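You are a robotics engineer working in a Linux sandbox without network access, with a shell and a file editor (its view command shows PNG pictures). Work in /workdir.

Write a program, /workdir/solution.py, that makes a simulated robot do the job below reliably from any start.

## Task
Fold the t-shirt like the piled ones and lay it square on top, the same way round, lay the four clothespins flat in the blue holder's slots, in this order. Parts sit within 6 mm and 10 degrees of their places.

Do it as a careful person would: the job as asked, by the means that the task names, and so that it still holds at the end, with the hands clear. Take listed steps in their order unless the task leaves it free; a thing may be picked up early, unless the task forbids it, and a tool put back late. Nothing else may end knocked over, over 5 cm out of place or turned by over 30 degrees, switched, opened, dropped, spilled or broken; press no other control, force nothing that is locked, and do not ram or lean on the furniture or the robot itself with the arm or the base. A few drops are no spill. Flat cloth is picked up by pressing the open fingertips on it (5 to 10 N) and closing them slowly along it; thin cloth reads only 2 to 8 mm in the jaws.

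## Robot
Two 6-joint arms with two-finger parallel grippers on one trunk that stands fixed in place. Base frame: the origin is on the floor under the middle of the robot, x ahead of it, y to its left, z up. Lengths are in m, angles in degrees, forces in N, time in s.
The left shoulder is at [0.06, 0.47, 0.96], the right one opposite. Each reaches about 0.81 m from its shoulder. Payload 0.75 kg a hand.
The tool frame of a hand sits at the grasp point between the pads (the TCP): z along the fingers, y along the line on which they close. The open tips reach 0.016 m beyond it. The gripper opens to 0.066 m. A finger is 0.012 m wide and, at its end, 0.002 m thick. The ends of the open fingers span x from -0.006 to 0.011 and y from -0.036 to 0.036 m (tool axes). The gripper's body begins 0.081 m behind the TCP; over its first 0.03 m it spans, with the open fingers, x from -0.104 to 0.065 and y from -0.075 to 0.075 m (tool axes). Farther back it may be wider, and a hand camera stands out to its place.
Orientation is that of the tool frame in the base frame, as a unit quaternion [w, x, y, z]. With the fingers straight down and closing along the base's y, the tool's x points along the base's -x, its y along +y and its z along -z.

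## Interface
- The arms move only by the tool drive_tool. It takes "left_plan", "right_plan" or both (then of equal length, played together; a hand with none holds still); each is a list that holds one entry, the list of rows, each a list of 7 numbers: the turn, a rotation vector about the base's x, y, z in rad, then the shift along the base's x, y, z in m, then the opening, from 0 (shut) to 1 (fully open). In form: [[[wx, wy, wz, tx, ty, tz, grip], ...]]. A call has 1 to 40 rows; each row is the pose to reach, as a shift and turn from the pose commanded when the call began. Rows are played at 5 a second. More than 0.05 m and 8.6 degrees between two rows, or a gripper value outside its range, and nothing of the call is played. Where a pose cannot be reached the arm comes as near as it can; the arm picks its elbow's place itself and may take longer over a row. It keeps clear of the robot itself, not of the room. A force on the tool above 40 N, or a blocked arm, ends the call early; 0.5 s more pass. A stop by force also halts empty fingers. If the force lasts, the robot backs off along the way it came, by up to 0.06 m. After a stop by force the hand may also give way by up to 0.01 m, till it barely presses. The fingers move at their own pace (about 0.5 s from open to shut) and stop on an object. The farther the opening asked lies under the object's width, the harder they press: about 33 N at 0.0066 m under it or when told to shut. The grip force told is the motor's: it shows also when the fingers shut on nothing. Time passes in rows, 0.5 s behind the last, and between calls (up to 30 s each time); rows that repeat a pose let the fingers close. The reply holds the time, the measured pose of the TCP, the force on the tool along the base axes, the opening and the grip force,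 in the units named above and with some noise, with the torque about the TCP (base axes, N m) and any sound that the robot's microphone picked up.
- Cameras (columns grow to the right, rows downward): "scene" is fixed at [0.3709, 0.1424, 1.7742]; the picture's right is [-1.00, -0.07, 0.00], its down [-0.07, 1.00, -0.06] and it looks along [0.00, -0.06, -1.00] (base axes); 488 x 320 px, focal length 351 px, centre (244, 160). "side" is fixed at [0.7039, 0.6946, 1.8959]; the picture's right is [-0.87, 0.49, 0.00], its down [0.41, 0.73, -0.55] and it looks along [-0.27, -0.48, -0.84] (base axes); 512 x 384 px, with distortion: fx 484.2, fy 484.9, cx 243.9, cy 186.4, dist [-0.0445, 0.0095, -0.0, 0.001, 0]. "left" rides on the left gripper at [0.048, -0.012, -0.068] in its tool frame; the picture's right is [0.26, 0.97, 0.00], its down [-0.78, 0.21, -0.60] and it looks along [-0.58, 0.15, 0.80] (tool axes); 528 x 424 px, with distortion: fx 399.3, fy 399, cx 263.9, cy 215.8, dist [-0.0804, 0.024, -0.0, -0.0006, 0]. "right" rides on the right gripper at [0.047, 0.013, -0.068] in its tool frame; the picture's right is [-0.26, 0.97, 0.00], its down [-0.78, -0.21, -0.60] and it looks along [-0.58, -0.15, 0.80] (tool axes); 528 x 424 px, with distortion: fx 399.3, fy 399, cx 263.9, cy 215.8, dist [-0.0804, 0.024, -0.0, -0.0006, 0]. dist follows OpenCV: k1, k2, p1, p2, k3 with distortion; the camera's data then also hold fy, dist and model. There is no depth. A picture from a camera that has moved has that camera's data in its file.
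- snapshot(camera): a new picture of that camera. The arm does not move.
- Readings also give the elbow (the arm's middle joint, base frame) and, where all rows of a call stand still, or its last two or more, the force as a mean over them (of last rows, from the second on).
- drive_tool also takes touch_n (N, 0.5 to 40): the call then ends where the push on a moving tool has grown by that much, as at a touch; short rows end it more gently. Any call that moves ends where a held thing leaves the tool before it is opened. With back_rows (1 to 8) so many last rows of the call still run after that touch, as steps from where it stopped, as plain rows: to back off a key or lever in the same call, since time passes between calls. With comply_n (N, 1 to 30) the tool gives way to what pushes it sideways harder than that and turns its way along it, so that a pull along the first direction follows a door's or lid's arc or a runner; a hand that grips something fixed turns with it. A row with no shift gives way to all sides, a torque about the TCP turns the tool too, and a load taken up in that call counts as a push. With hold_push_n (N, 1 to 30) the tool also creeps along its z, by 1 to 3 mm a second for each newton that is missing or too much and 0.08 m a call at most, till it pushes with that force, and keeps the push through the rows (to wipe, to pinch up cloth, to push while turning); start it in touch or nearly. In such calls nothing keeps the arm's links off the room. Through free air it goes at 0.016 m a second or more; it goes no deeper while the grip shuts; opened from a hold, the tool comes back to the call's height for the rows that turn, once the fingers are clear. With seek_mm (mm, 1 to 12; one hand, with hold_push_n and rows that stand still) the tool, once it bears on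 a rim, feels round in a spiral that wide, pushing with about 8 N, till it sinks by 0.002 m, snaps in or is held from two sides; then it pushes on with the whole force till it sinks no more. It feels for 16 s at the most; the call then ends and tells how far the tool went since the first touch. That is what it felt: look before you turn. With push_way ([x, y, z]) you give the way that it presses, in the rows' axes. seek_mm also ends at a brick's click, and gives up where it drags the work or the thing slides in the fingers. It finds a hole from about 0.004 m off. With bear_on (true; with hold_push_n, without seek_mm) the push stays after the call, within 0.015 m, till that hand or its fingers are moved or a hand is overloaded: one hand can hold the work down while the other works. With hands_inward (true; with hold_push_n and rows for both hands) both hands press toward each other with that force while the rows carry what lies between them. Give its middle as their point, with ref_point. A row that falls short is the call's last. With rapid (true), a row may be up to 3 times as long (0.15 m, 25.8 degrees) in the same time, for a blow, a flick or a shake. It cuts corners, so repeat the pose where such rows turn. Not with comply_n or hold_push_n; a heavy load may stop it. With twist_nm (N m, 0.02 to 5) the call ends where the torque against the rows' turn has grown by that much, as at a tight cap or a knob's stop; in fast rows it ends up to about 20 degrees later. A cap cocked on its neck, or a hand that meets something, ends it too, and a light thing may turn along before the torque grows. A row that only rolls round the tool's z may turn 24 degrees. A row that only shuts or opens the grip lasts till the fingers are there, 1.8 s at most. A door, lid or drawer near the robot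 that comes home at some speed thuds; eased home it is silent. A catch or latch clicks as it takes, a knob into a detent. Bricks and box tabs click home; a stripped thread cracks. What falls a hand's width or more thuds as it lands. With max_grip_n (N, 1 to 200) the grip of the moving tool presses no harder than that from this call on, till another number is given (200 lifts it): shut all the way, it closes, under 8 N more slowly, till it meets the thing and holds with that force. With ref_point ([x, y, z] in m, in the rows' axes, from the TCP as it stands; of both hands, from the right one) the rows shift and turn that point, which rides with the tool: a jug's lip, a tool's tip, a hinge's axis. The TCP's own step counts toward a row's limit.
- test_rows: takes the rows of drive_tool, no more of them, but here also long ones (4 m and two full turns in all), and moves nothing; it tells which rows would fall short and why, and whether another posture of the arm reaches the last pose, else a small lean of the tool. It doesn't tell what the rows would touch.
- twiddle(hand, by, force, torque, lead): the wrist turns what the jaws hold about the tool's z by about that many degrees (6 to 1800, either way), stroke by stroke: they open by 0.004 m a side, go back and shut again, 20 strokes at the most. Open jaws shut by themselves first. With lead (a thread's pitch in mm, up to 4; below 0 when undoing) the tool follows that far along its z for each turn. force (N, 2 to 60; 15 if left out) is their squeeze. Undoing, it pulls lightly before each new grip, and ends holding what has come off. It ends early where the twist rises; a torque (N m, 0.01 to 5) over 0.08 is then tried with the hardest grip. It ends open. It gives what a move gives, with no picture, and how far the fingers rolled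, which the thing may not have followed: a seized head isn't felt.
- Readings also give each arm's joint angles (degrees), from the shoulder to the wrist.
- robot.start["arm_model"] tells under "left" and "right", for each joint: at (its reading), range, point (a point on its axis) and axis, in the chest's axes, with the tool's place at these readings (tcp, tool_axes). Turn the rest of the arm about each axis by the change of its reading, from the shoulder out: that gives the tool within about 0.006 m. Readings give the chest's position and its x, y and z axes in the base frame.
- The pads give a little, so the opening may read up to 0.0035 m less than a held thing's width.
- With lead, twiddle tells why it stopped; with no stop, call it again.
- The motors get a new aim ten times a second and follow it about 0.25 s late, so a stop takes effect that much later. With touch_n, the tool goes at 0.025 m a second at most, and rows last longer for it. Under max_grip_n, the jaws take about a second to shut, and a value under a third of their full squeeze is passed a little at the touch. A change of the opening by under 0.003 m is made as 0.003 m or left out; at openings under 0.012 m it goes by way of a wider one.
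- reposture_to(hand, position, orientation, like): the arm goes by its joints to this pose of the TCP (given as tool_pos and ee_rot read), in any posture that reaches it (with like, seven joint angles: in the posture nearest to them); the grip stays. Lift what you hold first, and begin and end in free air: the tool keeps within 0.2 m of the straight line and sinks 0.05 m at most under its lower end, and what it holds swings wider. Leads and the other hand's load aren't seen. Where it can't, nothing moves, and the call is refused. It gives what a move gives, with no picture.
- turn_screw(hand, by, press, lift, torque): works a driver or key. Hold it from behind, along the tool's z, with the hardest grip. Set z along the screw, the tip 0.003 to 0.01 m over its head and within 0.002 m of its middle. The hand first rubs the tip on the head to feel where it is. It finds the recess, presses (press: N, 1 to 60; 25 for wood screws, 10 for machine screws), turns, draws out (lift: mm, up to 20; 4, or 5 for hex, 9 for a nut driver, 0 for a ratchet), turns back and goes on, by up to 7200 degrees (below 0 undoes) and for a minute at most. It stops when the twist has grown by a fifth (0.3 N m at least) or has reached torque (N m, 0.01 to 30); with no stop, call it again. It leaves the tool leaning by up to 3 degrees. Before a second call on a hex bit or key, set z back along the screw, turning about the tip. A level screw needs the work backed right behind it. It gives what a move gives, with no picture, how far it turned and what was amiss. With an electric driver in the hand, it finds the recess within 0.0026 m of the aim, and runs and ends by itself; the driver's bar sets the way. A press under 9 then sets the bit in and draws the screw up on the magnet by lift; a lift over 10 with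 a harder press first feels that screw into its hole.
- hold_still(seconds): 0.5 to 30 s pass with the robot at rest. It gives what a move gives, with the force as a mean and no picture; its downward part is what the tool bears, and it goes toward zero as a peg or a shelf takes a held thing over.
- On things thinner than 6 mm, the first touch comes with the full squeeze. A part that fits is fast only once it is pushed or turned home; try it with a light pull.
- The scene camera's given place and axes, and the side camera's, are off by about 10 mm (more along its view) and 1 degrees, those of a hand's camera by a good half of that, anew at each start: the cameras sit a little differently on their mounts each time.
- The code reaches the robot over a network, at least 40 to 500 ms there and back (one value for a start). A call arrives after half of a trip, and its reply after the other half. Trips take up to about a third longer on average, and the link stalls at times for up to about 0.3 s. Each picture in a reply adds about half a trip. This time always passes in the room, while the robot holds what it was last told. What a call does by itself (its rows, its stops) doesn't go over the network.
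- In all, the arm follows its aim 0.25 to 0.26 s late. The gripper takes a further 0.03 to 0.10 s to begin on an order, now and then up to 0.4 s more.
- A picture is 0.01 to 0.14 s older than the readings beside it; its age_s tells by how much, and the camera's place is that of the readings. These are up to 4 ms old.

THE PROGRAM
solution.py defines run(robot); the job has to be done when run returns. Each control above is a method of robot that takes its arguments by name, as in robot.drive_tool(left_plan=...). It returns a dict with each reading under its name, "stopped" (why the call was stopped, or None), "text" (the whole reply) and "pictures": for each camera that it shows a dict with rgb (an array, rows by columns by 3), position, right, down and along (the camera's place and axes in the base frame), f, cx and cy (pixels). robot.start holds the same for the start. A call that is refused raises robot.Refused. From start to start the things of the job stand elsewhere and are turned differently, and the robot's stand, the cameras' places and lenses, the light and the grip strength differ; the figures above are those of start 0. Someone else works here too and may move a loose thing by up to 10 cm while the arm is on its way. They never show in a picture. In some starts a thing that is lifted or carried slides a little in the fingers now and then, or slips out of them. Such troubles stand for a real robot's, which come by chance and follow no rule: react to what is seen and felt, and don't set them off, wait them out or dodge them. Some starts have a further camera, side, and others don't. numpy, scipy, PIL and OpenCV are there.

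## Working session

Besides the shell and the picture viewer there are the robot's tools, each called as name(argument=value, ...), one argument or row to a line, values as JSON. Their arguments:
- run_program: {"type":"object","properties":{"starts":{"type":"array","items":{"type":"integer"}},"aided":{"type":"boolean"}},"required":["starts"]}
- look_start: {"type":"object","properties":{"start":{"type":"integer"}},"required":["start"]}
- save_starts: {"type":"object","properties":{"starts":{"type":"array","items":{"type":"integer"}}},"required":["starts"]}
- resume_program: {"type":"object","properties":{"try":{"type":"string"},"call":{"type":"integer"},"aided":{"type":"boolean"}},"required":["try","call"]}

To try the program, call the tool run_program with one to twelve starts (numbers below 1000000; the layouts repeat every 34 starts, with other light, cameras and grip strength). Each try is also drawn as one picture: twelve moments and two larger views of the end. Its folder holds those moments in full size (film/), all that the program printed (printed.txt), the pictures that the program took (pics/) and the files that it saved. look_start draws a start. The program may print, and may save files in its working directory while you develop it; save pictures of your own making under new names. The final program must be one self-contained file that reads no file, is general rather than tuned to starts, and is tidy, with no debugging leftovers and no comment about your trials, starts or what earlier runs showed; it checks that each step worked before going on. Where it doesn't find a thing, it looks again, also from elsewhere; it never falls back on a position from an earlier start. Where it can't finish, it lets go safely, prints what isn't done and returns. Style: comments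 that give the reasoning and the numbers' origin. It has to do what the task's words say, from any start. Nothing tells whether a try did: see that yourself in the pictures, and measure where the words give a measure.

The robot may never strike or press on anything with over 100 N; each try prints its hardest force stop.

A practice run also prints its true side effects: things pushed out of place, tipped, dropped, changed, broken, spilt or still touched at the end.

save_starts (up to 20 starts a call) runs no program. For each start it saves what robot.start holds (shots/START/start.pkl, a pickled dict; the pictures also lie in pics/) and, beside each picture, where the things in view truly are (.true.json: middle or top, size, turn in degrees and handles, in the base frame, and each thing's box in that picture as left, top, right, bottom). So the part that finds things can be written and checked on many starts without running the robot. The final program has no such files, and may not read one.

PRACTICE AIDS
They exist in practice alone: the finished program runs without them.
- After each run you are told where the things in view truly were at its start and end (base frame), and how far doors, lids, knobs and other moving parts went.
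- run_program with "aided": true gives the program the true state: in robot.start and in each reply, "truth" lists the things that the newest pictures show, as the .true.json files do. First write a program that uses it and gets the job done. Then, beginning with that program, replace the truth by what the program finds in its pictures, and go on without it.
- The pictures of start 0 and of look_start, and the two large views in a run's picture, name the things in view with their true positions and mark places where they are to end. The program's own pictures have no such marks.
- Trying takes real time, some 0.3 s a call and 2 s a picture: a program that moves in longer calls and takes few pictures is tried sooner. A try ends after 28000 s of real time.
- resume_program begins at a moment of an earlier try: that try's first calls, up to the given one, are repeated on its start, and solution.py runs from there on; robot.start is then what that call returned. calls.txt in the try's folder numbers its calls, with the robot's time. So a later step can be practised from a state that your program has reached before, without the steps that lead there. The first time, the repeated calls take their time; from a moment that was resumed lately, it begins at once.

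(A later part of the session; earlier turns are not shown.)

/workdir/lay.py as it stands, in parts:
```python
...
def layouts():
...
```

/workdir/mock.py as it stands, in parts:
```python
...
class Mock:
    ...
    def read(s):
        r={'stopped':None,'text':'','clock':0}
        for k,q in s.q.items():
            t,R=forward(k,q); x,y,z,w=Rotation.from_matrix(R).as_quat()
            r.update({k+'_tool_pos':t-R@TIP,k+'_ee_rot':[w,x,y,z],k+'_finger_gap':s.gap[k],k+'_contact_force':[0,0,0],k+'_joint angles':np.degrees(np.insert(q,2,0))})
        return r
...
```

```bash
cd /workdir; cat dev/f7_cloth.py
```

```text
# ---------------------------------------------------------------- handling cloth

# A kind of pinch: how wide the jaws come down, how far they tilt so that the outer finger is on the
# table when the inner one is on the cloth, how thick that is, and how far the hand moves in as they
# shut, so that the inner finger does not drag the top layer out.
Pinch = namedtuple("Pinch", "gap tilt thickness sweep")
CUFF_PINCH = Pinch(0.028, 6, 0.003, 0.001)
HEM_PINCH = Pinch(0.032, 8, 0.008, 0.005)
BUNDLE_PINCH = Pinch(0.042, 16, 0.022, 0.014)
OUTSIDE = 0.008                        # the outer finger comes down this far off the cloth
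PRESS = {"hold_push_n": 6, "push_way": [0, 0, -1]}
TRIES = 4


def holds_cloth(arm):
    return 0.001 < arm.gap < 0.016


def pinch_pose(arm, edge, inward, yaw, kind, lean):
    """The jaws across an edge. For reach they lean along it, which keeps both fingertips down."""
    spot = edge + unit(inward) * (kind.gap / 2 - OUTSIDE)
    along = arm.easy_yaw(spot, yaw)
    return arm.first_reachable([(spot, tipped(more, along) @ tool_axes(yaw, kind.tilt, inward))
                                for more in range(lean, 41)])


def hover(arm, edge, inward, yaw, kind, lean=0):
    """Come to a place from which the camera sees the edge just ahead of the fingertips."""
    spot, R = pinch_pose(arm, edge, inward, yaw, kind, lean)
    arm.rise(0.07)
    arm.travel(spot - R[:, 2] * 0.1 + UP * 0.02, R, kind.gap / FULL_GAP)
    arm.move([(spot - R[:, 2] * 0.07, R)])


def pinch(arm, edge, inward, yaw, kind, lean=0):
    """From the hover, pinch up the cloth's edge near a point. True if it is held."""
    seen = arm.look().cloth_edge(edge, inward, max(kind.thickness / 2, RIM))
    spot, R = pinch_pose(arm, edge if seen is None else seen, inward, yaw, kind, lean)
    arm.lower(spot, R, [kind.thickness + 0.03, kind.thickness + 0.012, kind.thickness / 3 + 0.006])
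    shutting = [[0, 0, 0, *unit(inward) * kind.sweep * share, arm.grip * (1 - share)]
                for share in (0, 0, 0, 0.2, 0.4, 0.6, 0.8, 1, 1)]
    if not arm.send(shutting, **PRESS) or arm.gap > 0.01:
        arm.set_gap(0)
    return holds_cloth(arm)


def carry(arms, stations, pace=0.7):
    """Take held cloth through stations, each a list of the arms' poses. False if it slipped out."""
    for _ in range(3):
        if move(dict(zip(arms, zip(*stations))), pace=pace):
            break
        if not all(map(holds_cloth, arms)):
            return False
        # The call was stopped with the cloth still in hand: go on from the nearest station.
        at = np.argmin([np.linalg.norm(poses[0][0] - arms[0].tip) for poses in stations])
        stations = stations[min(at + 1, len(stations) - 1):]
    return all(map(holds_cloth, arms))


def let_go(ways, gap):
    """Open the jaws with the lower finger staying put, then draw each hand out along its way and up."""
    move({arm: [(arm.tip + UP * abs(arm.axes[2, 1]) * (gap - arm.gap) / 2, arm.axes)] for arm in ways}, gap / FULL_GAP)
    for arm in ways:
        if arm.gap < gap - 0.005:
            arm.set_gap(gap)
    move({arm: [arm.reaching(arm.tip + way * out + UP * up, arm.axes) for out, up in ((1, 0.009), (1.5, 0.07))]
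          for arm, way in ways.items()}, pace=0.5)


def flip_over(arm, end, R_end):
    """Take the held edge over in a low arc to lie upside down at `end`. A high arc would drag the lower layer."""
    start, R = arm.tip, arm.axes
    height = apart(start, end) / 4
    return carry([arm], [[arm.reaching(start + (end - start) * (1 - np.cos(a)) / 2 + UP * height * np.sin(a),
                                       blend(R, R_end, a / np.pi))] for a in np.linspace(0, np.pi, 13)[1:]], 1.0)


def slide(arm, stations, thickness):
    """Press the open fingertips on the cloth at the first frame and take it through the others.

    The fingers grip the cloth better than the table does, so a light push is enough.
    """
    lean = next((lean for lean in range(41)
                 if all(arm.spare(at.origin, tool_axes(at.yaw, lean)) > 0.02 for at in stations)), 40)
    first, R = stations[0], tool_axes(stations[0].yaw, lean)
    arm.rise(0.1)
    arm.travel(first(0, 0, 0.1), R, 1.0)
    arm.lower(first.origin, R, [thickness + 0.03, thickness])
    arm.send([[0] * 6 + [1]] * 6, **{**PRESS, "hold_push_n": 4})
    offset, way = arm.tip - first.origin, []
    for a, b in zip(stations, stations[1:]):
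        steps = int(max(apart(a.origin, b.origin) / 0.024, abs(b.yaw - a.yaw) / 6)) + 1
        way += [(a.origin + (b.origin - a.origin) * share + offset, tool_axes(a.yaw + (b.yaw - a.yaw) * share, lean))
                for share in np.linspace(0, 1, steps + 1)[1:]]
    arm.move(way, **{**PRESS, "hold_push_n": 4})
    arm.rise(0.08)


# ---------------------------------------------------------------- folding the shirt

CREASE = 0.093                         # the side creases lie half the pile's width from the middle line
NAPE = np.array([0.434, 0.0])
CUFF, CUFF_YAW = np.array([0.296, 0.2325]), 32     # the middle of the left cuff's edge, and that edge's heading
HALF_FOLDED = np.array([*SHIRT[SHIRT[:, 1] < CREASE], (0.424, CREASE), (0.0, CREASE)])
STRIP = mirrored([(0.0, 0.088), (0.424, 0.096), (0.438, 0.067), (0.449, 0.054), (0.436, 0.026), (0.434, 0.0)])
HEM_LIFT, HEM_ADVANCE = 0.24, 0.215
GRIP_U = 0.066                         # the finished shirt is held this far ahead of its middle, at the shoulders
PULL = -52                             # a pull at the right grip that runs this way passes through the shirt's middle


class Folding:
    """The shirt lies face down with its collar far; the piled ones lie face up with their collars far.

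    So its sides and then its hem are folded onto its back, the bundle is turned round on the table, and
    two hands flip it end over end onto the pile. Only the left arm reaches the flat shirt and only the
    right one the pile's far end, so the cloth is slid to where the next step can reach it.
    """

    def __init__(self, left, right, shirt, pile):
        self.left, self.right, self.shirt, self.pile = left, right, shirt, pile
        self.hands = [left, right]
        # The table ends 0.04 m before the hem, and the trunk keeps the hands beyond x = 0.26.
        self.near = max(0.31, min(shirt(0, v)[0] for v in (-0.166, 0.166)))
        self.strip_place = Frame(self.near, max(0.155, max(pile(u, v)[1] for u, v in PILE) + CREASE + 0.02), 0)

    def view(self, spot, distance, yaw, lean=-15):
        self.left.rise(0.1)
        return self.left.view(spot, distance, yaw, lean).without(self.pile, PILE, PILE_TOP)

    def measure(self, frame, polygon, height, spots, **how):
        """Fit an outline near a frame to views of some spots in it."""
        pictures = [self.view(frame(*spot), 0.38, frame.yaw % 180 - 180 * (frame.yaw % 180 > 90) - 10) for spot in spots]
        middle = (polygon.min(0) + polygon.max(0)) / 2
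        fitted = fit_outline(pictures, "cloth", frame.shifted(*middle), polygon - middle, [height], gate=0.08, **how)
        return fitted, pictures

    def fold_side(self, shirt, side):
        """Fold a sleeve (side 1: the left one, -1: the right) onto the back; the shirt's side follows it."""
        left, cuff = self.left, CUFF * [1, side]
        for _ in range(TRIES):
            picture = self.view(shirt(*cuff), 0.22, shirt.yaw + side * CUFF_YAW, 0)
            seen = fit_outline([picture], "cloth", shirt.shifted(*cuff), SHIRT - cuff, [RIM], gate=0.04, reach=0.085)
            grip = seen.origin, seen.yaw + side * (CUFF_YAW - 90), seen.yaw + side * CUFF_YAW, CUFF_PINCH
            hover(left, *grip)
            if pinch(left, *grip):
                break
            left.set_gap(CUFF_PINCH.gap)
        else:
            raise Unfinished("a cuff could not be pinched")
        # The cuff's mirror image in the crease, but 0.04 m nearer the collar: that pulls the hem's corner over too.
        end = shirt(cuff[0] + V["du"], side * (2 * CREASE - CUFF[1] + 0.02), 0.022 - 0.004 * side)
        self.lay_over(end, shirt.yaw + side * (90 - CUFF_YAW), side)
        self.tuck_side(shirt, side)

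    def lay_over(self, end, pointing, side):
        """Flip the held edge over and let it go, the fingers pointing along the cloth that trails from them."""
        flip_over(self.left, end, tool_axes(pointing - side * 90, 45, pointing))
        let_go({self.left: unit(pointing) * -0.025}, 0.015)

    def tuck_side(self, shirt, side):
        """Fold in whatever still lies outside a side's crease."""
        for _ in range(TRIES):
            picture = self.view(shirt(0.07, side * 0.09), 0.36, shirt.yaw)
            rim = shirt.local(picture.on_plane(picture.rim("cloth"), TABLE + 0.006)) * [1, side]
            rim = rim[(abs(rim[:, 0] - 0.2) < 0.23) & (rim[:, 1] > CREASE + 0.025) & (rim[:, 1] < 0.28)]
            if len(rim) < 20:
                return
            u, v = rim[rim[:, 1].argmax()]
            u = max(u, 0.025)
            grip = shirt(u, side * v), shirt.yaw - side * 90, shirt.yaw, CUFF_PINCH
            hover(self.left, *grip)
            if pinch(self.left, *grip):
                self.lay_over(shirt(u, side * (2 * CREASE - v + 0.015), 0.02), shirt.yaw + side * 90, side)
            else:
                self.left.set_gap(CUFF_PINCH.gap)

    def bring_in_right_cuff(self, shirt):
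        """Slide the half-folded shirt left till its right cuff is in reach and clear of the pile."""
        def awkward(frame):
            cuff = frame(CUFF[0], -CUFF[1])
            return self.left.distance(cuff) > 0.665 or signed_distance(self.pile.local([cuff]), PILE)[0] < 0.07

        shift = next((shift for shift in np.arange(0, 0.16, 0.01) if not awkward(shirt.shifted(0, shift))), 0.16)
        if shift > 0.015:
            slide(self.left, [shirt.shifted(0.22, 0.06 + v, -90) for v in (0, shift)], 0.012)
            shirt = shirt.shifted(0, shift)
        fitted, _ = self.measure(shirt, HALF_FOLDED, RIM, [(0.07, -0.07), (0.28, -0.1)])
        return fitted.shifted(*-(HALF_FOLDED.min(0) + HALF_FOLDED.max(0)) / 2)

    def strip_ends(self, strip):
        """Frames at the hem and at the nape of the folded strip, which may be bent."""
        whole, pictures = self.measure(strip, STRIP, 0.007, [(0.05, 0), (0.3, 0)])
        strip = whole.shifted(-STRIP[:, 0].max() / 2, 0)
        return [fit_outline(pictures, "cloth", strip.shifted(*end), STRIP - end, [0.007], gate=0.04, reach=0.17,
                            stretch=(0, stretch)) for end, stretch in ((np.zeros(2), 0.15), (NAPE, 0.05))]

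    def bring_in_strip(self, strip):
        """Slide the strip to where both hands reach its hem."""
        slide(self.left, [at.shifted(0.2, 0, -90) for at in (strip, self.strip_place)], 0.012)
        return self.strip_place

    def take_hold(self, grips):
        """Pinch with both hands. `grips` gives each arm's arguments for a pinch."""
        for arm, grip in grips.items():
            hover(arm, *grip)
        for arm, grip in grips.items():
            for _ in range(TRIES):
                if pinch(arm, *grip):
                    break
                arm.set_gap(grip[3].gap)
                hover(arm, *grip)
            else:
                raise Unfinished("the shirt could not be pinched with both hands")

    def fold_hem(self, strip):
        """Fold the hem up to the collar. Returns about where the bundle then lies."""
        hem, nape = self.strip_ends(strip)
        half = hem.outline[0, 1] * -1 - 0.026
        self.take_hold({arm: (hem(0, side * half), hem.yaw, hem.yaw - side * 90, HEM_PINCH, 35)
                        for arm, side in zip(self.hands, (1, -1))})
        held = frame_at((self.left.tip + self.right.tip) / 2, hem.yaw)
        half = apart(self.left.tip, self.right.tip) / 2 + V["pull"]
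        # Lifting the hem draws the collar in by as much, which brings it within the right arm's reach.
        top = nape.shifted(-NAPE[0], 0)
        while top.origin[0] > max(0.29, self.near - 0.07) and self.right.distance(top(HEM_ADVANCE, -half)) > 0.72:
            top = top.shifted(-0.005, 0)
        self.carry_hem(held, top, half)
        let_go({arm: top.u * V["sweep"] for arm in self.hands}, 0.025)
        self.right.park()
        return top.shifted(HEM_ADVANCE - 0.08, 0)

    def carry_hem(self, held, top, half):
        def poses(frame, u, height):
            return [arm.reaching(frame(u, side * half, height), tool_axes(frame.yaw - side * 90, 35))
                    for arm, side in zip(self.hands, (1, -1))]

        shares = np.linspace(0, 1, 13)[1:]
        rise = [poses(between(held, top, share), 0, 0.012 + (HEM_LIFT - 0.012) * share) for share in shares]
        ramp = [poses(top, HEM_ADVANCE * share, 0.03 + (HEM_LIFT - 0.03) * (1 - share ** V["power"])) for share in shares]
        ok = carry(self.hands, rise)
        mark(self, "top", top)
        if not ok or not carry(self.hands, ramp):
            raise Unfinished("the hem slipped out of the fingers")
        mark(self, "down", top)

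    def measure_bundle(self, bundle):
        spots = [(-0.04 * np.sign(np.cos(np.radians(bundle.yaw))), 0)]
        return self.measure(bundle, PILE, 0.012, spots, stretch=(0.1, 0.1))

    def turn_round(self, bundle):
        """Turn the bundle on the table till its open end faces the robot."""
        bundle, _ = self.measure_bundle(bundle)
        x, y = self.near + 0.12, self.strip_place.origin[1]
        goal = Frame(x, y, 180 + 10)
        slide(self.left, [bundle.shifted(0, 0, -135), Frame(x + 0.02, y + 0.06, bundle.yaw - 125),
                          Frame(x + 0.02, y + 0.06, goal.yaw - 145), goal.shifted(0, 0, -135)], 0.02)
        return goal

    def corner_pose(self, arm, frame, u, half, height, roll, lean):
        """A hand on a side of the bundle, rolled to follow a flip of `roll` degrees away from the robot."""
        side = -MIRROR[arm.side]
        return arm.reaching(frame(u, side * half, height),
                            tool_axes(frame.yaw + 180 + side * roll, lean, frame.yaw - side * 65))

    def landing(self, half):
        """Where two hands can lay the shirt down: as near the pile as the left arm reaches."""
        pull = unit(self.pile.yaw + V["PULL"])
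        back = next(back for back in np.arange(0, 0.6, 0.005)
                    if self.left.distance(self.pile(GRIP_U, half) - pull * back) < 0.75)
        return frame_at(self.pile.origin - pull * back, self.pile.yaw), back

    def lay_on_pile(self, bundle):
        """Take the bundle by its shoulders, hang it, and lay it face up on the pile."""
        bundle, pictures = self.measure_bundle(bundle)
        length = np.ptp(bundle.outline[:, 0])
        nape = fit_outline(pictures, "cloth", bundle.shifted(bundle.outline[:, 0].max() - 0.015, 0), STRIP - NAPE,
                           [0.006], reach=0.12, stretch=(0, 0.05))
        shoulders = nape.shifted(-0.033, 0, 180)
        self.take_hold({arm: (shoulders(0, side * 0.096), shoulders.yaw - side * 90, shoulders.yaw + 180, BUNDLE_PINCH)
                        for arm, side in zip(self.hands, (1, -1))})
        held = frame_at((self.left.tip + self.right.tip) / 2, shoulders.yaw)
        half = apart(self.left.tip, self.right.tip) / 2 + 0.003
        self.carry_bundle(held, half, length - 0.048)

    def carry_bundle(self, held, half, drop):
        def poses(*how):
            return [self.corner_pose(arm, *how) for arm in self.hands]

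        (landing, back), shares = self.landing(half), np.linspace(0, 1, 13)[1:]
        hung, touch = held.shifted(0.06, 0), landing.shifted(GRIP_U - drop - 0.03, 0)
        floor = PILE_TOP if back < 0.05 else 0.0
        stations = [poses(held, 0.06 * share, half, 0.025 + 0.235 * share, 90 * share, min(38, 18 + 50 * share))
                    for share in shares]
        stations += [poses(between(hung, touch, share), 0, half, 0.26, 90, 38) for share in shares[2::3]]
        ok = carry(self.hands, stations)
        mark(self, "hung", self.pile)
        stations = [poses(touch, (drop + 0.03) * share, half, 0.075 + (floor + drop - 0.075) * (1 - share ** 1.4),
                          90 + 90 * share ** 1.5, 38 + 7 * share) for share in [0, *shares]]
        if not ok or not carry(self.hands, stations):
            raise Unfinished("the shirt slipped out of the fingers")
        mark(self, "laid", self.pile)
        let_go({self.left: landing.v * 0.03 - landing.u * 0.01}, 0.035)
        self.left.park()
        mark(self, "free", self.pile)
        goal = self.pile.shifted(V["over"][0], V["over"][1])
        carry([self.right], [[self.corner_pose(self.right, between(landing, goal, share), GRIP_U, half,
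                                               0.075 - 0.008 * share, 180, 45)] for share in shares], 0.5)
        mark(self, "drawn", self.pile)
        let_go({self.right: self.pile.v * -0.03 - self.pile.u * 0.01}, 0.035)

    def work_areas(self):
        """Convex polygons that the cloth will sweep."""
        place, landing = self.strip_place, self.landing(0.08)[0]
        strip = [place(u, v) for u in (-0.06, 0.46) for v in (-0.125, 0.2)]
        way = [frame(u, v) for frame in (landing, self.pile) for u in (-0.15, 0.11) for v in (-0.1, 0.1)]
        return [hull(strip), hull(way)]
```

```bash
cd /workdir; cat dev/f8_pins.py dev/y3.py dev/dbg.py build.py mock.py off.py
```

```text
# ---------------------------------------------------------------- pins

PIN_GRIP = 0.006                       # fingertips over a pin's underside: they hold its upper two thirds
PIN_OPENING = 0.034                    # 9 mm to spare on either side of a pin


class Pins:
    """The right arm's work on the clothespins."""

    def __init__(self, right, shirt, holder, loose):
        self.right, self.shirt, self.holder = right, shirt, holder
        self.loose = loose             # where pins outside the holder were last seen

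    def pose(self, point, yaw):
        """Fingers down and closing across a pin."""
        return self.right.reaching(point, tool_axes(self.right.easy_yaw(point, yaw)))

    def holds(self):
        return 0.007 < self.right.gap < 0.024

    def pick(self, pin, height=0.0):
        """Lift the pin at or near a frame. Returns its middle in the tool frame, or None."""
        right = self.right
        self.loose = [other for other in self.loose if other is not pin]
        for distance in (0.2, 0.17, 0.17):
            right.rise(0.07)
            picture = right.view(pin(0, 0, height), distance, right.easy_yaw(pin.origin, pin.yaw), -5)
            seen = nearest(find_pins(picture, pin.origin, 0.09, height), pin.origin, 0.03)
            if not seen:
                return None
            shift, pin = apart(seen.origin, pin.origin), seen
            if shift < 0.012:
                break
        tip, R = self.pose(pin(0, 0, height + PIN_GRIP), pin.yaw)
        right.move([(tip + UP * 0.05, R)], PIN_OPENING / FULL_GAP)
        right.lower(tip, R, [0.028, 0.014, 0.005, 0.0])
        right.set_gap(0, max_grip_n=15)
        middle = right.axes.T @ (pin(0, 0, height) - right.tip) * [1, 0, 1]    # the jaws centre it between them
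        right.rise(height + 0.045)
        if self.holds():
            return middle
        right.set_gap(PIN_OPENING)

    def put(self, middle, place, floor):
        """Lay the held pin at a frame, on a floor this high over the table."""
        right, R = self.right, self.pose(place.origin, place.yaw)[1]
        tip = place(0, 0, floor) - R @ middle
        right.travel(tip + UP * 0.04, R)
        right.lower(tip, R, [0.025, 0.015, 0.008, 0.002])
        for _ in range(3):
            right.set_gap(0.027)
            if right.gap > 0.024:
                break
        right.move([(right.tip + UP * height, R) for height in (0.02, 0.07)], pace=0.5)

    def search(self, count):
        """Look over the table till this many loose pins are known."""
        for pictures in scan(self.right, self.shirt):
            self.holder = find_holder(pictures) or self.holder
            self.loose = [pin for pin in pins_in(pictures) if self.off_holder(pin) > 0]
            if len(self.loose) >= count:
                return

    def off_holder(self, pin):
        return signed_distance(self.holder.local([pin.origin]), HOLDER)[0]

    def clear_away(self, areas, pile):
        """Move the pins that lie in some areas to free table near the holder."""
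        def clearance(pin, polygons, half=0.042):
            ends = np.array([pin(u, 0)[:2] for u in (-half, 0, half)])
            return min(signed_distance(ends, polygon).min() for polygon in polygons)

        def outline(frame, polygon):
            return hull([frame(u, v) for u, v in polygon])

        # Whatever lies between things that stand on the table is table too.
        table = hull([frame(u, v) for frame, polygon in [(self.shirt, SHIRT), (self.holder, HOLDER), (pile, PILE)]
                      + [(pin, PIN) for pin in self.loose] for u, v in polygon])
        for _ in range(8):
            pin = min(self.loose, key=lambda pin: clearance(pin, areas), default=None)
            if not pin or clearance(pin, areas) > 0.0:
                return
            taken = [outline(self.holder, HOLDER), outline(pile, PILE), outline(self.shirt, SHIRT)]
            taken += [outline(other, PIN) for other in self.loose if other is not pin]
            spots = [frame_at(point, yaw) for point in self.holder.grid(0.24, 0.012).reshape(-1, 3) for yaw in (0, 90)
                     if point[0] > 0.26 and signed_distance(point[None, :2], table)[0] < 0]
            spots = [spot for spot in spots if clearance(spot, taken, 0.026) > 0.026]      # room for the fingers
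            spot = max(spots, key=lambda spot: min(clearance(spot, areas), 0.05) - apart(spot.origin, pin.origin) / 20,
                       default=pin)
            if clearance(spot, areas) < clearance(pin, areas) + 0.01:
                return
            middle = self.pick(pin)
            if middle is not None:
                self.put(middle, spot, 0.0)
                self.loose += find_pins(self.right.view(spot.origin, 0.2, spot.yaw, -5), spot.origin, 0.06)[:1]
            if len(self.loose) < 4:
                self.search(4)

    def check_holder(self):
        """Look at the holder. Returns its slots without a pin seated, and the pins that lie on it unseated."""
        right = self.right
        for _ in range(3):
            right.rise(0.07)
            yaw = right.easy_yaw(self.holder.origin, self.holder.yaw + 90)
            picture = right.view(self.holder.origin - unit(yaw) * 0.012, 0.27, yaw)
            seen = find_holder([picture])
            if not seen:
                self.search(4)
                continue
            shift, self.holder = apart(seen.origin, self.holder.origin), seen
            if shift < 0.015:
                break
        pins, free = find_pins(picture, self.holder.origin, 0.11, SLOT_FLOOR), []
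        for slot in slots_of(self.holder):
            pin = nearest(pins, slot.origin, 0.0065)
            if pin and abs(wrap(pin.yaw - slot.yaw, 180)) < 6:
                pins.remove(pin)
            else:
                free.append(slot)
        return free, [pin for pin in pins if self.off_holder(pin) < 0.005]

    def fill_holder(self):
        for _ in range(14):
            free, astray = self.check_holder()
            mark(self, "holder", self.holder)
            if not free:
                return
            if not astray and not self.loose:
                self.search(len(free))
            if astray:
                pin = astray[0]
                middle = self.pick(pin, SLOT_FLOOR + 0.003)
            elif self.loose:
                pin = min(self.loose, key=self.off_holder)
                middle = self.pick(pin)
            else:
                continue
            if middle is not None:
                self.put(middle, nearest(free, pin.origin, 1.0) if astray else free[0], SLOT_FLOOR)
        raise Unfinished("not all clothespins lie in the holder's slots")
V = dict(du=0.042, pull=0.002, sweep=0.015, power=1.4, PULL=-52, over=(0.0, -0.008))
VARIANTS = {2: dict(power=1.8), 7: dict(pull=0.006), 9: dict(du=0.046), 4: dict(PULL=-60), 8: dict(PULL=-45, power=1.1), 30: dict(du=0.038, pull=0.005), 24: dict(sweep=0.025), 18: dict(power=2.2)}
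MAP = []
def mark(job, tag, F):
    robot = job.right.robot
    if tag == 'holder':
        HT = thing('blue holder')
        if HT: HT = tf(HT[0]); log('holder', err(F, HT, 180), [(err(tf(t), HT.shifted(0, 0, 90), 180), t['centre'][2]) for t in thing('clothespin') if apart(t['centre'], HT.origin) < 0.08])
        return
    fixed(robot, 'side', tag); report(F, tag)
    if not thing('orange t-shirt'): fixed(robot, 'scene', tag + 's'); report(F, tag)
    show(job.left, tag, F); show(job.right, tag, F)
_pinch = pinch
def pinch(arm, edge, inward, *a):
    ok = _pinch(arm, edge, inward, *a); show(arm, f'pinch {ok}', frame_at(edge, inward)); return ok
_edge = Picture.cloth_edge
def cloth_edge(self, near, inward, h):
    e = _edge(self, near, inward, h); log('  edge', None if e is None else round(1000 * frame_at(near, inward).local(e)[0], 1)); return e
Picture.cloth_edge = cloth_edge
_fit = fit_outline
def fit_outline(ps, kind, frame, polygon, *a, **k):
    f = _fit(ps, kind, frame, polygon, *a, **k); log('  fit', kind, err(f, frame), (np.ptp(f.outline, axis=0) * 1000).round(), round(f.support, 2), f.origin[:2].round(3), round(f.yaw, 1)); return f
_pick = Pins.pick
def pick(self, pin, *a):
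    m = _pick(self, pin, *a); log('pick', pin.origin[:2].round(3), m if m is None else (m * 1000).round(1), self.right.gap); return m
Pins.pick = pick
def true_pile():
    t = thing('folded orange t-shirt'); return tf(max(t, key=lambda t: t['centre'][2])).shifted(0, 0, 90) if t else None
@guarded
def run(robot):
    V.update(VARIANTS.get(start_id(robot), {})); log(V)
    rd = dict(robot.start); L, R = Arm(robot, 'left', rd), Arm(robot, 'right', rd); T = true_frame(robot.start['truth'])
    stage('C'); S = survey_shirt(robot, L, R); log('shirt', err(S, T), np.degrees(L.offsets).round(1), np.degrees(R.offsets).round(1))
    stage('S'); P, H, pins = survey_table(R, S); log('pile', err(P, true_pile(), 180), P.yaw, len(pins))
    F, K = Folding(L, R, S, P), Pins(R, S, H, pins)
    stage('K'); K.clear_away(F.work_areas(), P); R.park(); R.send([[0] * 6 + [1]], max_grip_n=200)
    try:
        stage('L'); F.fold_side(S, 1); report(S, 'left')
        stage('D'); S1 = F.bring_in_right_cuff(S); report(S1, 'drag')
        stage('R'); F.fold_side(S1, -1); report(S1, 'right')
        stage('H'); G = F.bring_in_strip(S1); B = F.fold_hem(G)
        stage('T'); B = F.turn_round(B)
        stage('Y'); F.lay_on_pile(B)
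        stage('E'); R.rise(0.14)
        for yaw in (0, 75): R.view(P(-0.04, 0, PILE_TOP), 0.36, P.yaw + yaw, -20)
        report(P, 'end'); log('pile', err(true_pile(), P, 180))
    except Unfinished as e:
        log('UNFINISHED', e); print(e)
        for a in (L, R): a.set_gap(0.04); a.park()
    stage('P'); K.fill_holder(); R.park()
import pickle, time, traceback
LOG = open('log.txt', 'w')
np.set_printoptions(suppress=True, linewidth=170, precision=4)
def log(*a): print(*a, file=LOG, flush=True)
TRUTH = [None]; COUNT = [0]; JOINTS = []
def thing(name):
    return [t for t in TRUTH[0] or [] if t['name'] == name]
def true_frame(truth):
    sh = [t for t in truth if t['name'] == 'orange t-shirt'][0]
    oc = np.array(sh['own_corners']); o = (oc[0] + oc[1]) / 2
    return Frame(o[0], o[1], heading_of(np.array(sh['neck']) - o))
def err(a, b, per=360):
    return None if a is None or b is None else (*(b.local(a.origin) * 1000).round(1).tolist(), round(wrap(a.yaw - b.yaw, per), 1))
def tf(t): return Frame(*t['centre'][:2], t['yaw'])
def report(S, tag):
    sh = thing('orange t-shirt')
    if not sh: return
    sh = sh[0]
    log('>>', tag, [tuple(int(round(1000 * x)) for x in [*S.local(np.array(p)), p[2] - TABLE]) for p in sh['own_corners'] + [sh['neck']]], sh['lies_open'], round((sh['top_z'] - TABLE) * 1000))
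def keep(p, tag, at=None):
    pic = dict(rgb=p.rgb, f=p.K[0, 0], fy=p.K[1, 1], cx=p.K[0, 2], cy=p.K[1, 2], dist=p.dist, position=p.place, right=p.axes[:, 0], down=p.axes[:, 1], along=p.axes[:, 2])
    pickle.dump(dict(pic=pic, truth=TRUTH[0], at=at, extra={k: v for k, v in vars(p).items() if k not in ('rgb', 'kinds', 'pins')}), open(f'{tag}.pkl', 'wb'))
    return p
def fixed(robot, cam, tag):
    if cam not in robot.start['pictures']: cam = 'scene'
    r = robot.snapshot(camera=cam); TRUTH[0] = r.get('truth'); return keep(Picture(r['pictures'][cam]), tag)
def show(arm, tag, S=None):
    r = arm.reading; tip = arm.tip
    if S is not None: tip = np.r_[S.local(tip), tip[2] - TABLE]
    log(f"{tag} t={r['clock']} {arm.side[0]} tip={(tip*1000).round(1)} z={arm.axes[:,2].round(2)} q={np.degrees(arm.joints).round()} F={arm.force} gap={arm.gap} {(r.get('stopped') or '')[:70]}")
STAGE = ['s']
def stage(name): STAGE[0] = name; COUNT[0] = 0; log('==', name)
_look = Arm.look
def look(self):
    p = _look(self); TRUTH[0] = self.reading.get('truth'); tag = f'{STAGE[0]}{COUNT[0]}'; COUNT[0] += 1
    log('  pic', tag, self.side); return keep(p, tag, p.on_plane([[264, 130]], TABLE)[0])
Arm.look = look
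_move = move
def move(ways, *a, **k):
    before = {arm: (arm.joints, arm.slack.copy(), arm.tip) for arm in ways}
    ok = _move(ways, *a, **k)
    for arm, way in ways.items():
        miss = np.linalg.norm(arm.tip - way[-1][0]); text = arm.reading['text'].split('\n')
        goal = inverse(arm.side, *way[-1], arm.joints + arm.offsets) - arm.offsets
        JOINTS.append(dict(side=arm.side, q0=before[arm][0], s0=before[arm][1], goal=goal, q=arm.joints, s=arm.slack.copy(), n=len(way), opt=k, ok=ok, d=way[-1][0] - before[arm][2], miss=arm.tip - way[-1][0], F=arm.force))
        if miss > 0.02 or not ok: log('   SHORT', arm.side, round(miss, 3), way[-1][0].round(3), (arm.reading['stopped'] or '')[:90], [l[:5] + l[55:170] for l in text if 'short' in l][:1])
    return ok
def guarded(job):
    def run(robot):
        try: job(robot)
        except Exception as e: log(traceback.format_exc()); print('ERR', repr(e)[:200])
        pickle.dump(JOINTS, open('joints.pkl', 'wb'))
    return run
"""build.py part... : joins dev parts into solution.py ('f' = all final parts); start_id maps saved starts"""
import sys,glob,pickle,os,json
ids=json.load(open('ids.json'))
for f in glob.glob('shots/*/start.pkl'):
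    s=int(f.split('/')[1])
    if s not in ids.values():
        ids['%.4f_%.4f_%.4f'%tuple(pickle.load(open(f,'rb'))['pictures']['scene']['position'])]=s
json.dump(ids,open('ids.json','w'))
files=[]
for p in sys.argv[1:]: files+=sorted(glob.glob('dev/f[0-9]*.py')) if p=='f' else sorted(glob.glob(f'dev/f[{p[1:]}]_*.py')) if p[0]=='f' else [f'dev/{p}.py']
src=''.join(open(f).read().rstrip('\n')+'\n\n\n' for f in files).rstrip('\n')+'\n'
if 'start_id(' in src:
    src+=f"\nIDS={ids}\ndef start_id(robot):\n    return IDS.get('%.4f_%.4f_%.4f'%tuple(robot.start['pictures']['scene']['position']),-1)\n"
compile(src,'solution.py','exec')
open('solution.py','w').write(src)
"""mock.py layouts.. : runs the final parts on an ideal robot with flat drawn things; reports joint limits and clearances"""
import sys,glob,pickle,traceback,os
for f in sorted(glob.glob('dev/f[1-8]*.py')): exec(open(f).read())
import lay
np.set_printoptions(suppress=True,linewidth=170,precision=3,legacy='1.25')
V=dict(du=0.042, pull=0.002, sweep=0.015, power=1.4, PULL=-52, over=(0.0, -0.008))
def mark(job,tag,F):
    if tag=='holder' and os.environ.get('DBG'): print([(F.local(p.origin)*1000).round() for p in M.pins],len(job.loose)); cv2.imwrite('pics/b.png',M.last[...,::-1])
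ST=pickle.load(open('shots/0/start.pkl','rb'))
BODY=np.array([[x,y,z] for x in np.linspace(-.104,.065,9) for y in np.linspace(-.075,.075,7) for z in(-.081,-.111) if abs(x)<.035 or abs(y)<.035])-TIP
class Mock:
    def __init__(s,l):
        s.start=ST; s.q={k:np.radians(ST[k+'_joint angles'])[[0,1,3,4,5,6]] for k in SHOULDER}; s.cmd={k:forward(k,s.q[k]) for k in SHOULDER}
        s.gap={k:.066 for k in SHOULDER}; s.cloth=(l['S'],SHIRT); s.pile=l['P']; s.holder=frame_at(l['holder'][0]['centre'],l['holder'][0]['yaw'])
        s.pins=[frame_at(t['centre'],t['yaw']) for t in l['pins']]; s.held=None; s.stage='C'; s.worst={}; s.calls=s.pics=s.rows=0
        s.mount={}
        for k in SHOULDER:
            p=Picture(ST['pictures'][k]); w,x,y,z=ST[k+'_ee_rot']; R=Rotation.from_quat([x,y,z,w]).as_matrix(); s.mount[k]=R.T@(p.place-ST[k+'_tool_pos']),R.T@p.axes
    def note(s,key,v):
        k=(s.stage,key); s.worst[k]=max(s.worst.get(k,-9e9),v)
    def read(s):
        r={'stopped':None,'text':'','clock':0}
        for k,q in s.q.items():
            t,R=forward(k,q); x,y,z,w=Rotation.from_matrix(R).as_quat()
            r.update({k+'_tool_pos':t-R@TIP,k+'_ee_rot':[w,x,y,z],k+'_finger_gap':s.gap[k],k+'_contact_force':[0,0,0],k+'_joint angles':np.degrees(np.insert(q,2,0))})
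        return r
    def drive_tool(s,left_plan=None,right_plan=None,**o):
        s.calls+=1; plans={k:np.array(p[0]) for k,p in(('left',left_plan),('right',right_plan)) if p}; n=len(next(iter(plans.values()))); assert n<=40; s.rows+=n; c0=dict(s.cmd)
        for i in range(n):
            for k,rows in plans.items():
                row=rows[i]; prev=rows[i-1] if i else np.zeros(7); assert 0<=row[6]<=1,row
                assert np.linalg.norm(row[3:6]-prev[3:6])<=.05 and np.degrees(np.linalg.norm(rotvec(turn(row[:3])@turn(prev[:3]).T)))<=8.6
                t0,R0=c0[k]; R=turn(row[:3])@R0; t=t0-R0@TIP+row[3:6]+R@TIP; s.cmd[k]=t,R
                g=inverse(k,t,R,s.q[k]); q=np.clip(s.q[k],g-DEAD_BAND,g+DEAD_BAND); step=np.degrees(abs(q-s.q[k]).max()); s.q[k]=q; d=np.degrees(q); t,R=forward(k,q); K=k[0]
                if abs(d[5])>170: s.note(K+'J7',abs(d[5]))
                if d[1]>70: s.note(K+'J2',d[1])
                if abs(d[3])>150: s.note(K+'J5',abs(d[3]))
                if abs(d[4])>110: s.note(K+'J6',abs(d[4]))
                if step>22: s.note(K+'step',step)
                if np.linalg.norm(t-s.cmd[k][0])>.02: s.note(K+'short',np.linalg.norm(t-s.cmd[k][0])*1000)
                B=t+BODY@R.T; low=B[:,2].min()-TABLE
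                if low<.015: s.note(K+'low',-low*1000)
                if t[0]<.255 and t[2]<.9: s.note(K+'near',-t[0]*1000)
                if row[6]<.02 and s.gap[k]>.02 or (row[6]<.02 and s.gap[k]>0.0136):
                    p=nearest(s.pins,t,.012) if k=='right' and t[2]<.76 else None
                    if p: s.held=p; s.pins.remove(p); s.rel=(R.T@(p.origin-t),R.T@p.u); s.gap[k]=.0135
                    else: s.gap[k]=.004
                elif row[6]>=.02:
                    s.gap[k]=row[6]*.066
                    if k=='right' and s.held: s.pins.append(frame_at(t+R@s.rel[0],heading_of(R@s.rel[1]))); s.held=None
            (tl,Rl),(tr,Rr)=(forward(k,s.q[k]) for k in('left','right'))
            if np.linalg.norm(tl-tr)<.35:
                G=BODY
                dd=np.linalg.norm((tl+G@Rl.T)[:,None]-(tr+G@Rr.T),axis=-1).min()
                if dd<.03: s.note('hands',-dd*1000)
        return s.read()
    def snapshot(s,camera):
        s.pics+=1; d=dict(ST['pictures'][camera])
        if camera!='scene':
            t,R=forward(camera,s.q[camera]); A=R@s.mount[camera][1]; d.update(position=t+R@(s.mount[camera][0]-TIP),right=A[:,0],down=A[:,1],along=A[:,2])
        p=Picture(d); im=np.zeros_like(p.rgb)+np.uint8([190,190,140])
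        def draw(F,P,h,c):
            pts=np.concatenate([np.linspace(a,b,12) for a,b in zip(P,np.roll(P,-1,0))]); W=F(pts[:,:1],pts[:,1:],h)
            if ((W-p.place)@p.axes[:,2]).min()>.02: cv2.fillPoly(im,[(p.pixels(W)*16).astype(np.int32)],c,cv2.LINE_AA,4)
        draw(*s.cloth,.003,(200,110,40)); draw(s.pile,PILE,.03,(200,110,40))
        for h in(.001,.013): draw(s.holder,HOLDER,h,(40,70,140))
        for q in s.pins: draw(q,PIN,.008 if apart(q.origin,s.holder.origin)>.07 else .014,(190,155,90))
        if camera!='scene':
            m=cv2.erode(finger_mask(p,s.mount[camera],s.gap[camera]).astype(np.uint8),np.ones((9,9),np.uint8)); im[m>0]=20
        d['rgb']=im; s.last=im; return {**s.read(),'pictures':{camera:d}}
def after(cls,name,fn):
    f=getattr(cls,name)
    def g(self,*a):
        r=f(self,*a); fn(self,*a); return r
    setattr(cls,name,g)
after(Folding,'lay_over',lambda self,e,p,side: setattr(M,'cloth',(M.cloth[0],HALF_FOLDED if side>0 else STRIP)))
_slide=slide
def slide(arm,st,th):
    _slide(arm,st,th); F,P=M.cloth; M.cloth=st[-1].shifted(*st[0].local(F.origin),F.yaw-st[0].yaw),P
after(Folding,'carry_hem',lambda self,h,top,half: setattr(M,'cloth',(top.shifted(HEM_ADVANCE-.08,0),PILE)))
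after(Folding,'carry_bundle',lambda self,*a: setattr(M,'cloth',(M.pile,PILE)))
if os.environ.get('DBG'):
    _ch=Pins.check_holder
    def ch(self):
        f,a=_ch(self); print(len(f),[(self.holder.local(p.origin).round(3),round(p.yaw-self.holder.yaw)) for p in a],self.holder.origin-M.holder.origin); return f,a
    Pins.check_holder=ch
LL=lay.layouts()
for k in map(int,sys.argv[1:]) if sys.argv[1:] else range(34):
    l=LL[k]
    if l['P'] is None or len(l['pins'])<4 or not l['holder']: print(k,'incomplete'); continue
    M=Mock(l); rd=M.read(); L,R=Arm(M,'left',rd),Arm(M,'right',rd); info=[]
    try:
        if os.environ.get('FULL'):
            S=survey_shirt(M,L,R); M.stage='S'; P,H,pins=survey_table(R,S)
        else:
            L.mount,R.mount=M.mount['left'],M.mount['right']; S,P,H,pins=l['S'],l['P'],M.holder,list(M.pins); R.park(); L.park()
        F,K=Folding(L,R,S,P),Pins(R,S,H,pins); before=list(M.pins)
        M.stage='K'; K.clear_away(F.work_areas(),P); R.park(); info+=['parked',sum(p not in before for p in M.pins),'left in',[round(c*1000) for p in M.pins if (c:=min(signed_distance(np.array([p(u,0)[:2] for u in(-.045,0,.045)]),a).min() for a in F.work_areas()))<0],'y',round(F.strip_place.origin[1],2),'back',round(F.landing(.08)[1],2)]
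        if os.environ.get('KONLY'): raise Unfinished
        M.stage='L'; F.fold_side(S,1); M.stage='D'; S1=F.bring_in_right_cuff(S); M.stage='R'; F.fold_side(S1,-1)
        M.stage='H'; B=F.fold_hem(F.bring_in_strip(S1)); M.stage='T'; B=F.turn_round(B); M.stage='Y'; F.lay_on_pile(B)
        if os.environ.get('FULL'): M.stage='P'; K.fill_holder(); R.park()
    except Unfinished as e: info.append(str(e))
    except Exception as e: info.append(traceback.format_exc()[-500:]); cv2.imwrite('pics/a.png',M.last[...,::-1])
    print(k,*info,M.calls,M.pics,M.rows,{a+':'+b:round(v) for (a,b),v in M.worst.items()},flush=True)
"""offline helpers: load saved hand pictures, recalibrate"""
import pickle,sys,glob,os,time
for f in sorted(glob.glob('dev/f[1-8]*.py')): exec(open(f).read())
np.set_printoptions(suppress=True,linewidth=170,precision=1,legacy='1.25')
from mont import mont
def load(run,s,pat):
    ps=[]
    for f in sorted(glob.glob(f'runs/{run}_start{s}/{pat}.pkl')):
        D=pickle.load(open(f,'rb')); p=Picture(D['pic']); vars(p).update({k:v for k,v in D['extra'].items() if k in('side','joints','gap','given_mount')}); p.tag=os.path.basename(f)[:-4]; p.truth=D['truth'] or []; ps.append(p)
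    return ps
def tf(t): return Frame(*t['centre'][:2],t['yaw'])
def err(a,b,per=360): return None if a is None or b is None else (*(b.local(a.origin)*1000).round().astype(int).tolist(),round(float(wrap(a.yaw-b.yaw,per)),1))
def true_frame(truth):
    sh=[t for t in truth if t['name']=='orange t-shirt'][0]; oc=np.array(sh['own_corners']); o=(oc[0]+oc[1])/2
    return Frame(o[0],o[1],heading_of(np.array(sh['neck'])-o))
def things(p,name): return sorted([t for t in p.truth if t['name']==name],key=lambda t:-t['centre'][2])
def recal(run,s):
    ps=load(run,s,'C*'); rd={'left_finger_gap':.06,'right_finger_gap':.06}; L,R=Arm(None,'left',rd),Arm(None,'right',rd); T=true_frame(ps[0].truth)
    S,m=calibrate([L,R],ps,T.shifted(0.02,0.05,1)); return L,R,S,T,m

def placed(arms,ps):
    for p in ps:
        a=[x for x in arms if x.side==p.side][0]; p.place,p.axes=a.camera_at(p.joints); p.hidden=finger_mask(p,a.mount,p.gap)
    return ps
def masks(p):
    k=p.kinds; m=np.stack([k['wood']*255,k['table']*120+k['cloth']*135,k['holder']*255],-1).astype(np.uint8); m[p.hidden]=p.rgb[p.hidden]//2+70; return m
```

```bash
cd /workdir; cat lay.py; python3 - <<'E'
import lay,numpy as np
exec(open('dev/f1_geom.py').read())
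for k,l in lay.layouts().items():
    S,P=l['S'],l['P']
    print(k,'S',S.origin[:2].round(2),round(S.yaw),'P',None if P is None else (P.origin[:2].round(2),round(P.yaw)),'H',[ (np.round(h['centre'][:2],2).tolist(),round(h['yaw'])) for h in l['holder']],'pins',[np.round(t['centre'][:2],2).tolist() for t in l['pins']])
E
```

```text
import json,glob,numpy as np
exec(open('dev/f1_geom.py').read())
def layouts():
    out={}
    for s in range(40):
        th={}
        for f in glob.glob(f'shots/{s}/pics/*.true.json'):
            d=json.load(open(f)); d=d['things'] if isinstance(d,dict) and 'things' in d else d
            for t in d:
                if 'centre' in t: th[(t['name'],tuple(t['centre']))]=t
        o=out.setdefault(s%34,{}); o.update(th)
    res={}
    for k,th in out.items():
        T=list(th.values()); g=lambda n:[t for t in T if t['name']==n]
        sh=g('orange t-shirt')[0]; oc=np.array(sh['own_corners']); o=(oc[0]+oc[1])/2
        pl=g('folded orange t-shirt'); P=None
        if pl: p=max(pl,key=lambda t:t['centre'][2]); P=Frame(*p['centre'][:2],wrap(p['yaw']+90))
        res[k]=dict(S=Frame(o[0],o[1],heading_of(np.array(sh['neck'])-o)),P=P,pins=g('clothespin'),holder=g('blue holder'),all=T)
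    return res
if __name__=='__main__':
    for k,l in sorted(layouts().items()):
        S,P=l['S'],l['P']
        if P is None: print(k,'nopile',S.origin[:2].round(2)); continue
        r=lambda s,p:np.linalg.norm((p-SHOULDER[s])[:2])
        print(f"{k:2d} hem {S.origin[0]:.2f} {S.origin[1]:.2f} {S.yaw:3.0f} pile {P.origin[0]:.2f} {P.origin[1]:5.2f} {P.yaw:3.0f} | R side u=.09/.05/0: {r('right',P(.09,-.09)):.2f} {r('right',P(.05,-.09)):.2f} {r('right',P(0,-.09)):.2f} farmid {r('right',P(.11,0)):.2f} | L far {r('left',P(.1,.07)):.2f} near {r('left',P(-.11,.07)):.2f} | pinsmaxy {max(p['centre'][1] for p in l['pins'])-S.origin[1]:.2f} n{len(l['pins'])}")
0 S [0.35 0.39] 1 P (array([ 0.68, -0.06]), 31) H [([0.4, -0.16], -85)] pins [[0.36, -0.02], [0.31, -0.09], [0.47, -0.04], [0.47, 0.11]]
1 S [0.33 0.24] -1 P (array([ 0.61, -0.22]), -10) H [([0.38, -0.3], -81), ([0.38, -0.3], -81)] pins [[0.34, -0.03], [0.3, -0.14], [0.37, -0.15], [0.42, -0.02]]
2 S [0.34 0.25] 0 P (array([ 0.66, -0.13]), -3) H [([0.44, -0.23], 90)] pins [[0.36, -0.1], [0.43, 0.0], [0.42, -0.07], [0.49, -0.1]]
3 S [0.3  0.22] 1 P (array([ 0.62, -0.21]), 17) H [([0.38, -0.28], -179)] pins [[0.3, -0.15], [0.26, -0.21], [0.33, -0.05], [0.42, -0.13]]
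4 S [0.35 0.24] -4 P (array([ 0.61, -0.22]), 0) H [([0.38, -0.3], -95)] pins [[0.34, -0.1], [0.4, -0.04], [0.42, -0.16], [0.47, -0.22]]
5 S [0.3  0.21] 10 P (array([ 0.59, -0.19]), -5) H [([0.29, -0.23], -84)] pins [[0.25, -0.08], [0.29, -0.08], [0.46, -0.01], [0.37, 0.0]]
6 S [0.26 0.25] -3 P (array([ 0.6 , -0.25]), 11) H [([0.32, -0.29], 168)] pins [[0.3, -0.04], [0.27, -0.18], [0.41, -0.05], [0.34, -0.16]]
7 S [0.36 0.25] -6 P (array([ 0.73, -0.2 ]), 6) H [([0.4, -0.29], -90)] pins [[0.34, -0.14], [0.41, -0.02], [0.5, -0.28], [0.49, -0.13]]
8 S [0.3  0.24] -3 P (array([ 0.67, -0.24]), 10) H [([0.37, -0.33], 3)] pins [[0.28, -0.1], [0.35, -0.08], [0.37, -0.19], [0.43, -0.15]]
9 S [0.22 0.29] -2 P (array([ 0.51, -0.2 ]), 3) H [([0.29, -0.26], -179)] pins [[0.27, 0.03], [0.25, -0.11], [0.33, -0.11], [0.44, 0.0]]
10 S [0.28 0.24] -1 P (array([ 0.58, -0.19]), 17) H [([0.28, -0.31], -85)] pins [[0.24, -0.09], [0.29, -0.17], [0.39, -0.09], [0.37, -0.22]]
11 S [0.35 0.31] 0 P None H [([0.43, -0.28], -177)] pins [[0.35, -0.06], [0.37, -0.16], [0.5, -0.02], [0.45, -0.1]]
12 S [0.3  0.21] 1 P (array([ 0.63, -0.22]), 10) H [([0.36, -0.32], -164)] pins [[0.28, -0.07], [0.33, -0.05], [0.41, -0.04], [0.36, -0.17]]
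13 S [0.29 0.32] 4 P (array([ 0.62, -0.1 ]), -5) H [([0.39, -0.21], -80)] pins [[0.31, -0.1], [0.34, -0.0], [0.39, -0.03], [0.41, 0.08]]
14 S [0.33 0.28] -2 P (array([ 0.65, -0.18]), -5) H [([0.41, -0.24], -123)] pins [[0.35, -0.08], [0.4, -0.09], [0.44, -0.08], [0.54, 0.02]]
15 S [0.32 0.3 ] -1 P (array([ 0.7, -0.1]), -6) H [([0.44, -0.2], -100)] pins [[0.34, 0.06], [0.39, -0.04], [0.44, -0.05], [0.53, 0.02]]
16 S [0.3  0.34] 0 P (array([ 0.62, -0.16]), 10) H [([0.35, -0.21], 76)] pins [[0.28, 0.01], [0.34, -0.06], [0.4, -0.02], [0.42, 0.08]]
17 S [0.26 0.19] 4 P (array([ 0.63, -0.22]), 20) H [([0.29, -0.31], -82)] pins [[0.32, -0.05], [0.25, -0.03], [0.26, -0.15], [0.39, -0.2]]
18 S [0.24 0.34] -3 P (array([ 0.58, -0.1 ]), -25) H [([0.28, -0.2], -92)] pins [[0.4, -0.2], [0.28, 0.02], [0.35, -0.02], [0.4, 0.02]]
19 S [0.37 0.26] -2 P (array([ 0.69, -0.17]), 23) H [([0.42, -0.24], 174)] pins [[0.35, -0.04], [0.39, -0.12], [0.45, -0.06], [0.52, 0.02]]
20 S [0.27 0.26] -2 P (array([ 0.59, -0.25]), 1) H [([0.38, -0.29], 170)] pins [[0.29, -0.13], [0.35, -0.05], [0.44, -0.04], [0.53, -0.08]]
21 S [0.29 0.3 ] 0 P (array([ 0.64, -0.16]), 1) H [([0.37, -0.2], 74)] pins [[0.38, 0.06], [0.31, -0.05], [0.53, 0.0], [0.48, -0.08]]
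22 S [0.4  0.28] 0 P (array([ 0.64, -0.2 ]), 2) H [([0.41, -0.26], -82)] pins [[0.44, -0.01], [0.34, -0.02], [0.43, -0.12], [0.49, -0.11]]
23 S [0.34 0.25] 0 P (array([ 0.65, -0.21]), 5) H [([0.4, -0.24], 22)] pins [[0.33, -0.07], [0.38, -0.06], [0.44, -0.0], [0.52, 0.02]]
24 S [0.27 0.26] 5 P (array([ 0.53, -0.2 ]), 4) H [([0.31, -0.23], 22)] pins [[0.23, -0.03], [0.29, -0.07], [0.37, -0.01], [0.5, -0.04]]
25 S [0.29 0.2 ] 0 P (array([ 0.66, -0.24]), 1) H [([0.36, -0.3], -93)] pins [[0.31, -0.12], [0.36, -0.11], [0.47, -0.18], [0.4, -0.02]]
26 S [0.29 0.37] -2 P (array([ 0.63, -0.07]), 26) H [([0.33, -0.15], -61)] pins [[0.28, 0.01], [0.33, 0.06], [0.4, 0.04], [0.45, -0.03]]
27 S [0.29 0.3 ] 0 P (array([ 0.54, -0.14]), 1) H [([0.35, -0.19], -86)] pins [[0.29, 0.01], [0.35, -0.0], [0.39, -0.05], [0.43, 0.06]]
28 S [0.33 0.28] 1 P (array([ 0.64, -0.21]), -2) H [([0.43, -0.26], 85)] pins [[0.35, -0.02], [0.4, -0.08], [0.46, -0.03], [0.45, 0.04]]
29 S [0.34 0.32] 1 P None H [([0.42, -0.19], -22)] pins [[0.36, 0.0], [0.32, -0.06], [0.45, 0.04], [0.49, -0.05]]
30 S [0.27 0.29] 2 P (array([ 0.59, -0.14]), -15) H [([0.28, -0.25], 13)] pins [[0.37, -0.02], [0.28, -0.11], [0.26, -0.03], [0.38, -0.1]]
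31 S [0.33 0.33] -1 P (array([ 0.69, -0.15]), 1) H [([0.41, -0.19], 145)] pins [[0.38, 0.06], [0.44, 0.01], [0.57, 0.03], [0.5, -0.04]]
32 S [0.35 0.28] 4 P (array([ 0.7, -0.2]), -7) H [([0.42, -0.23], 179)] pins [[0.32, -0.1], [0.48, 0.05], [0.4, -0.04], [0.57, -0.02]]
33 S [0.21 0.22] 1 P (array([ 0.6 , -0.14]), -15) H [([0.29, -0.26], -79)] pins [[0.25, -0.06], [0.3, -0.11], [0.35, -0.12], [0.41, -0.1]]
```

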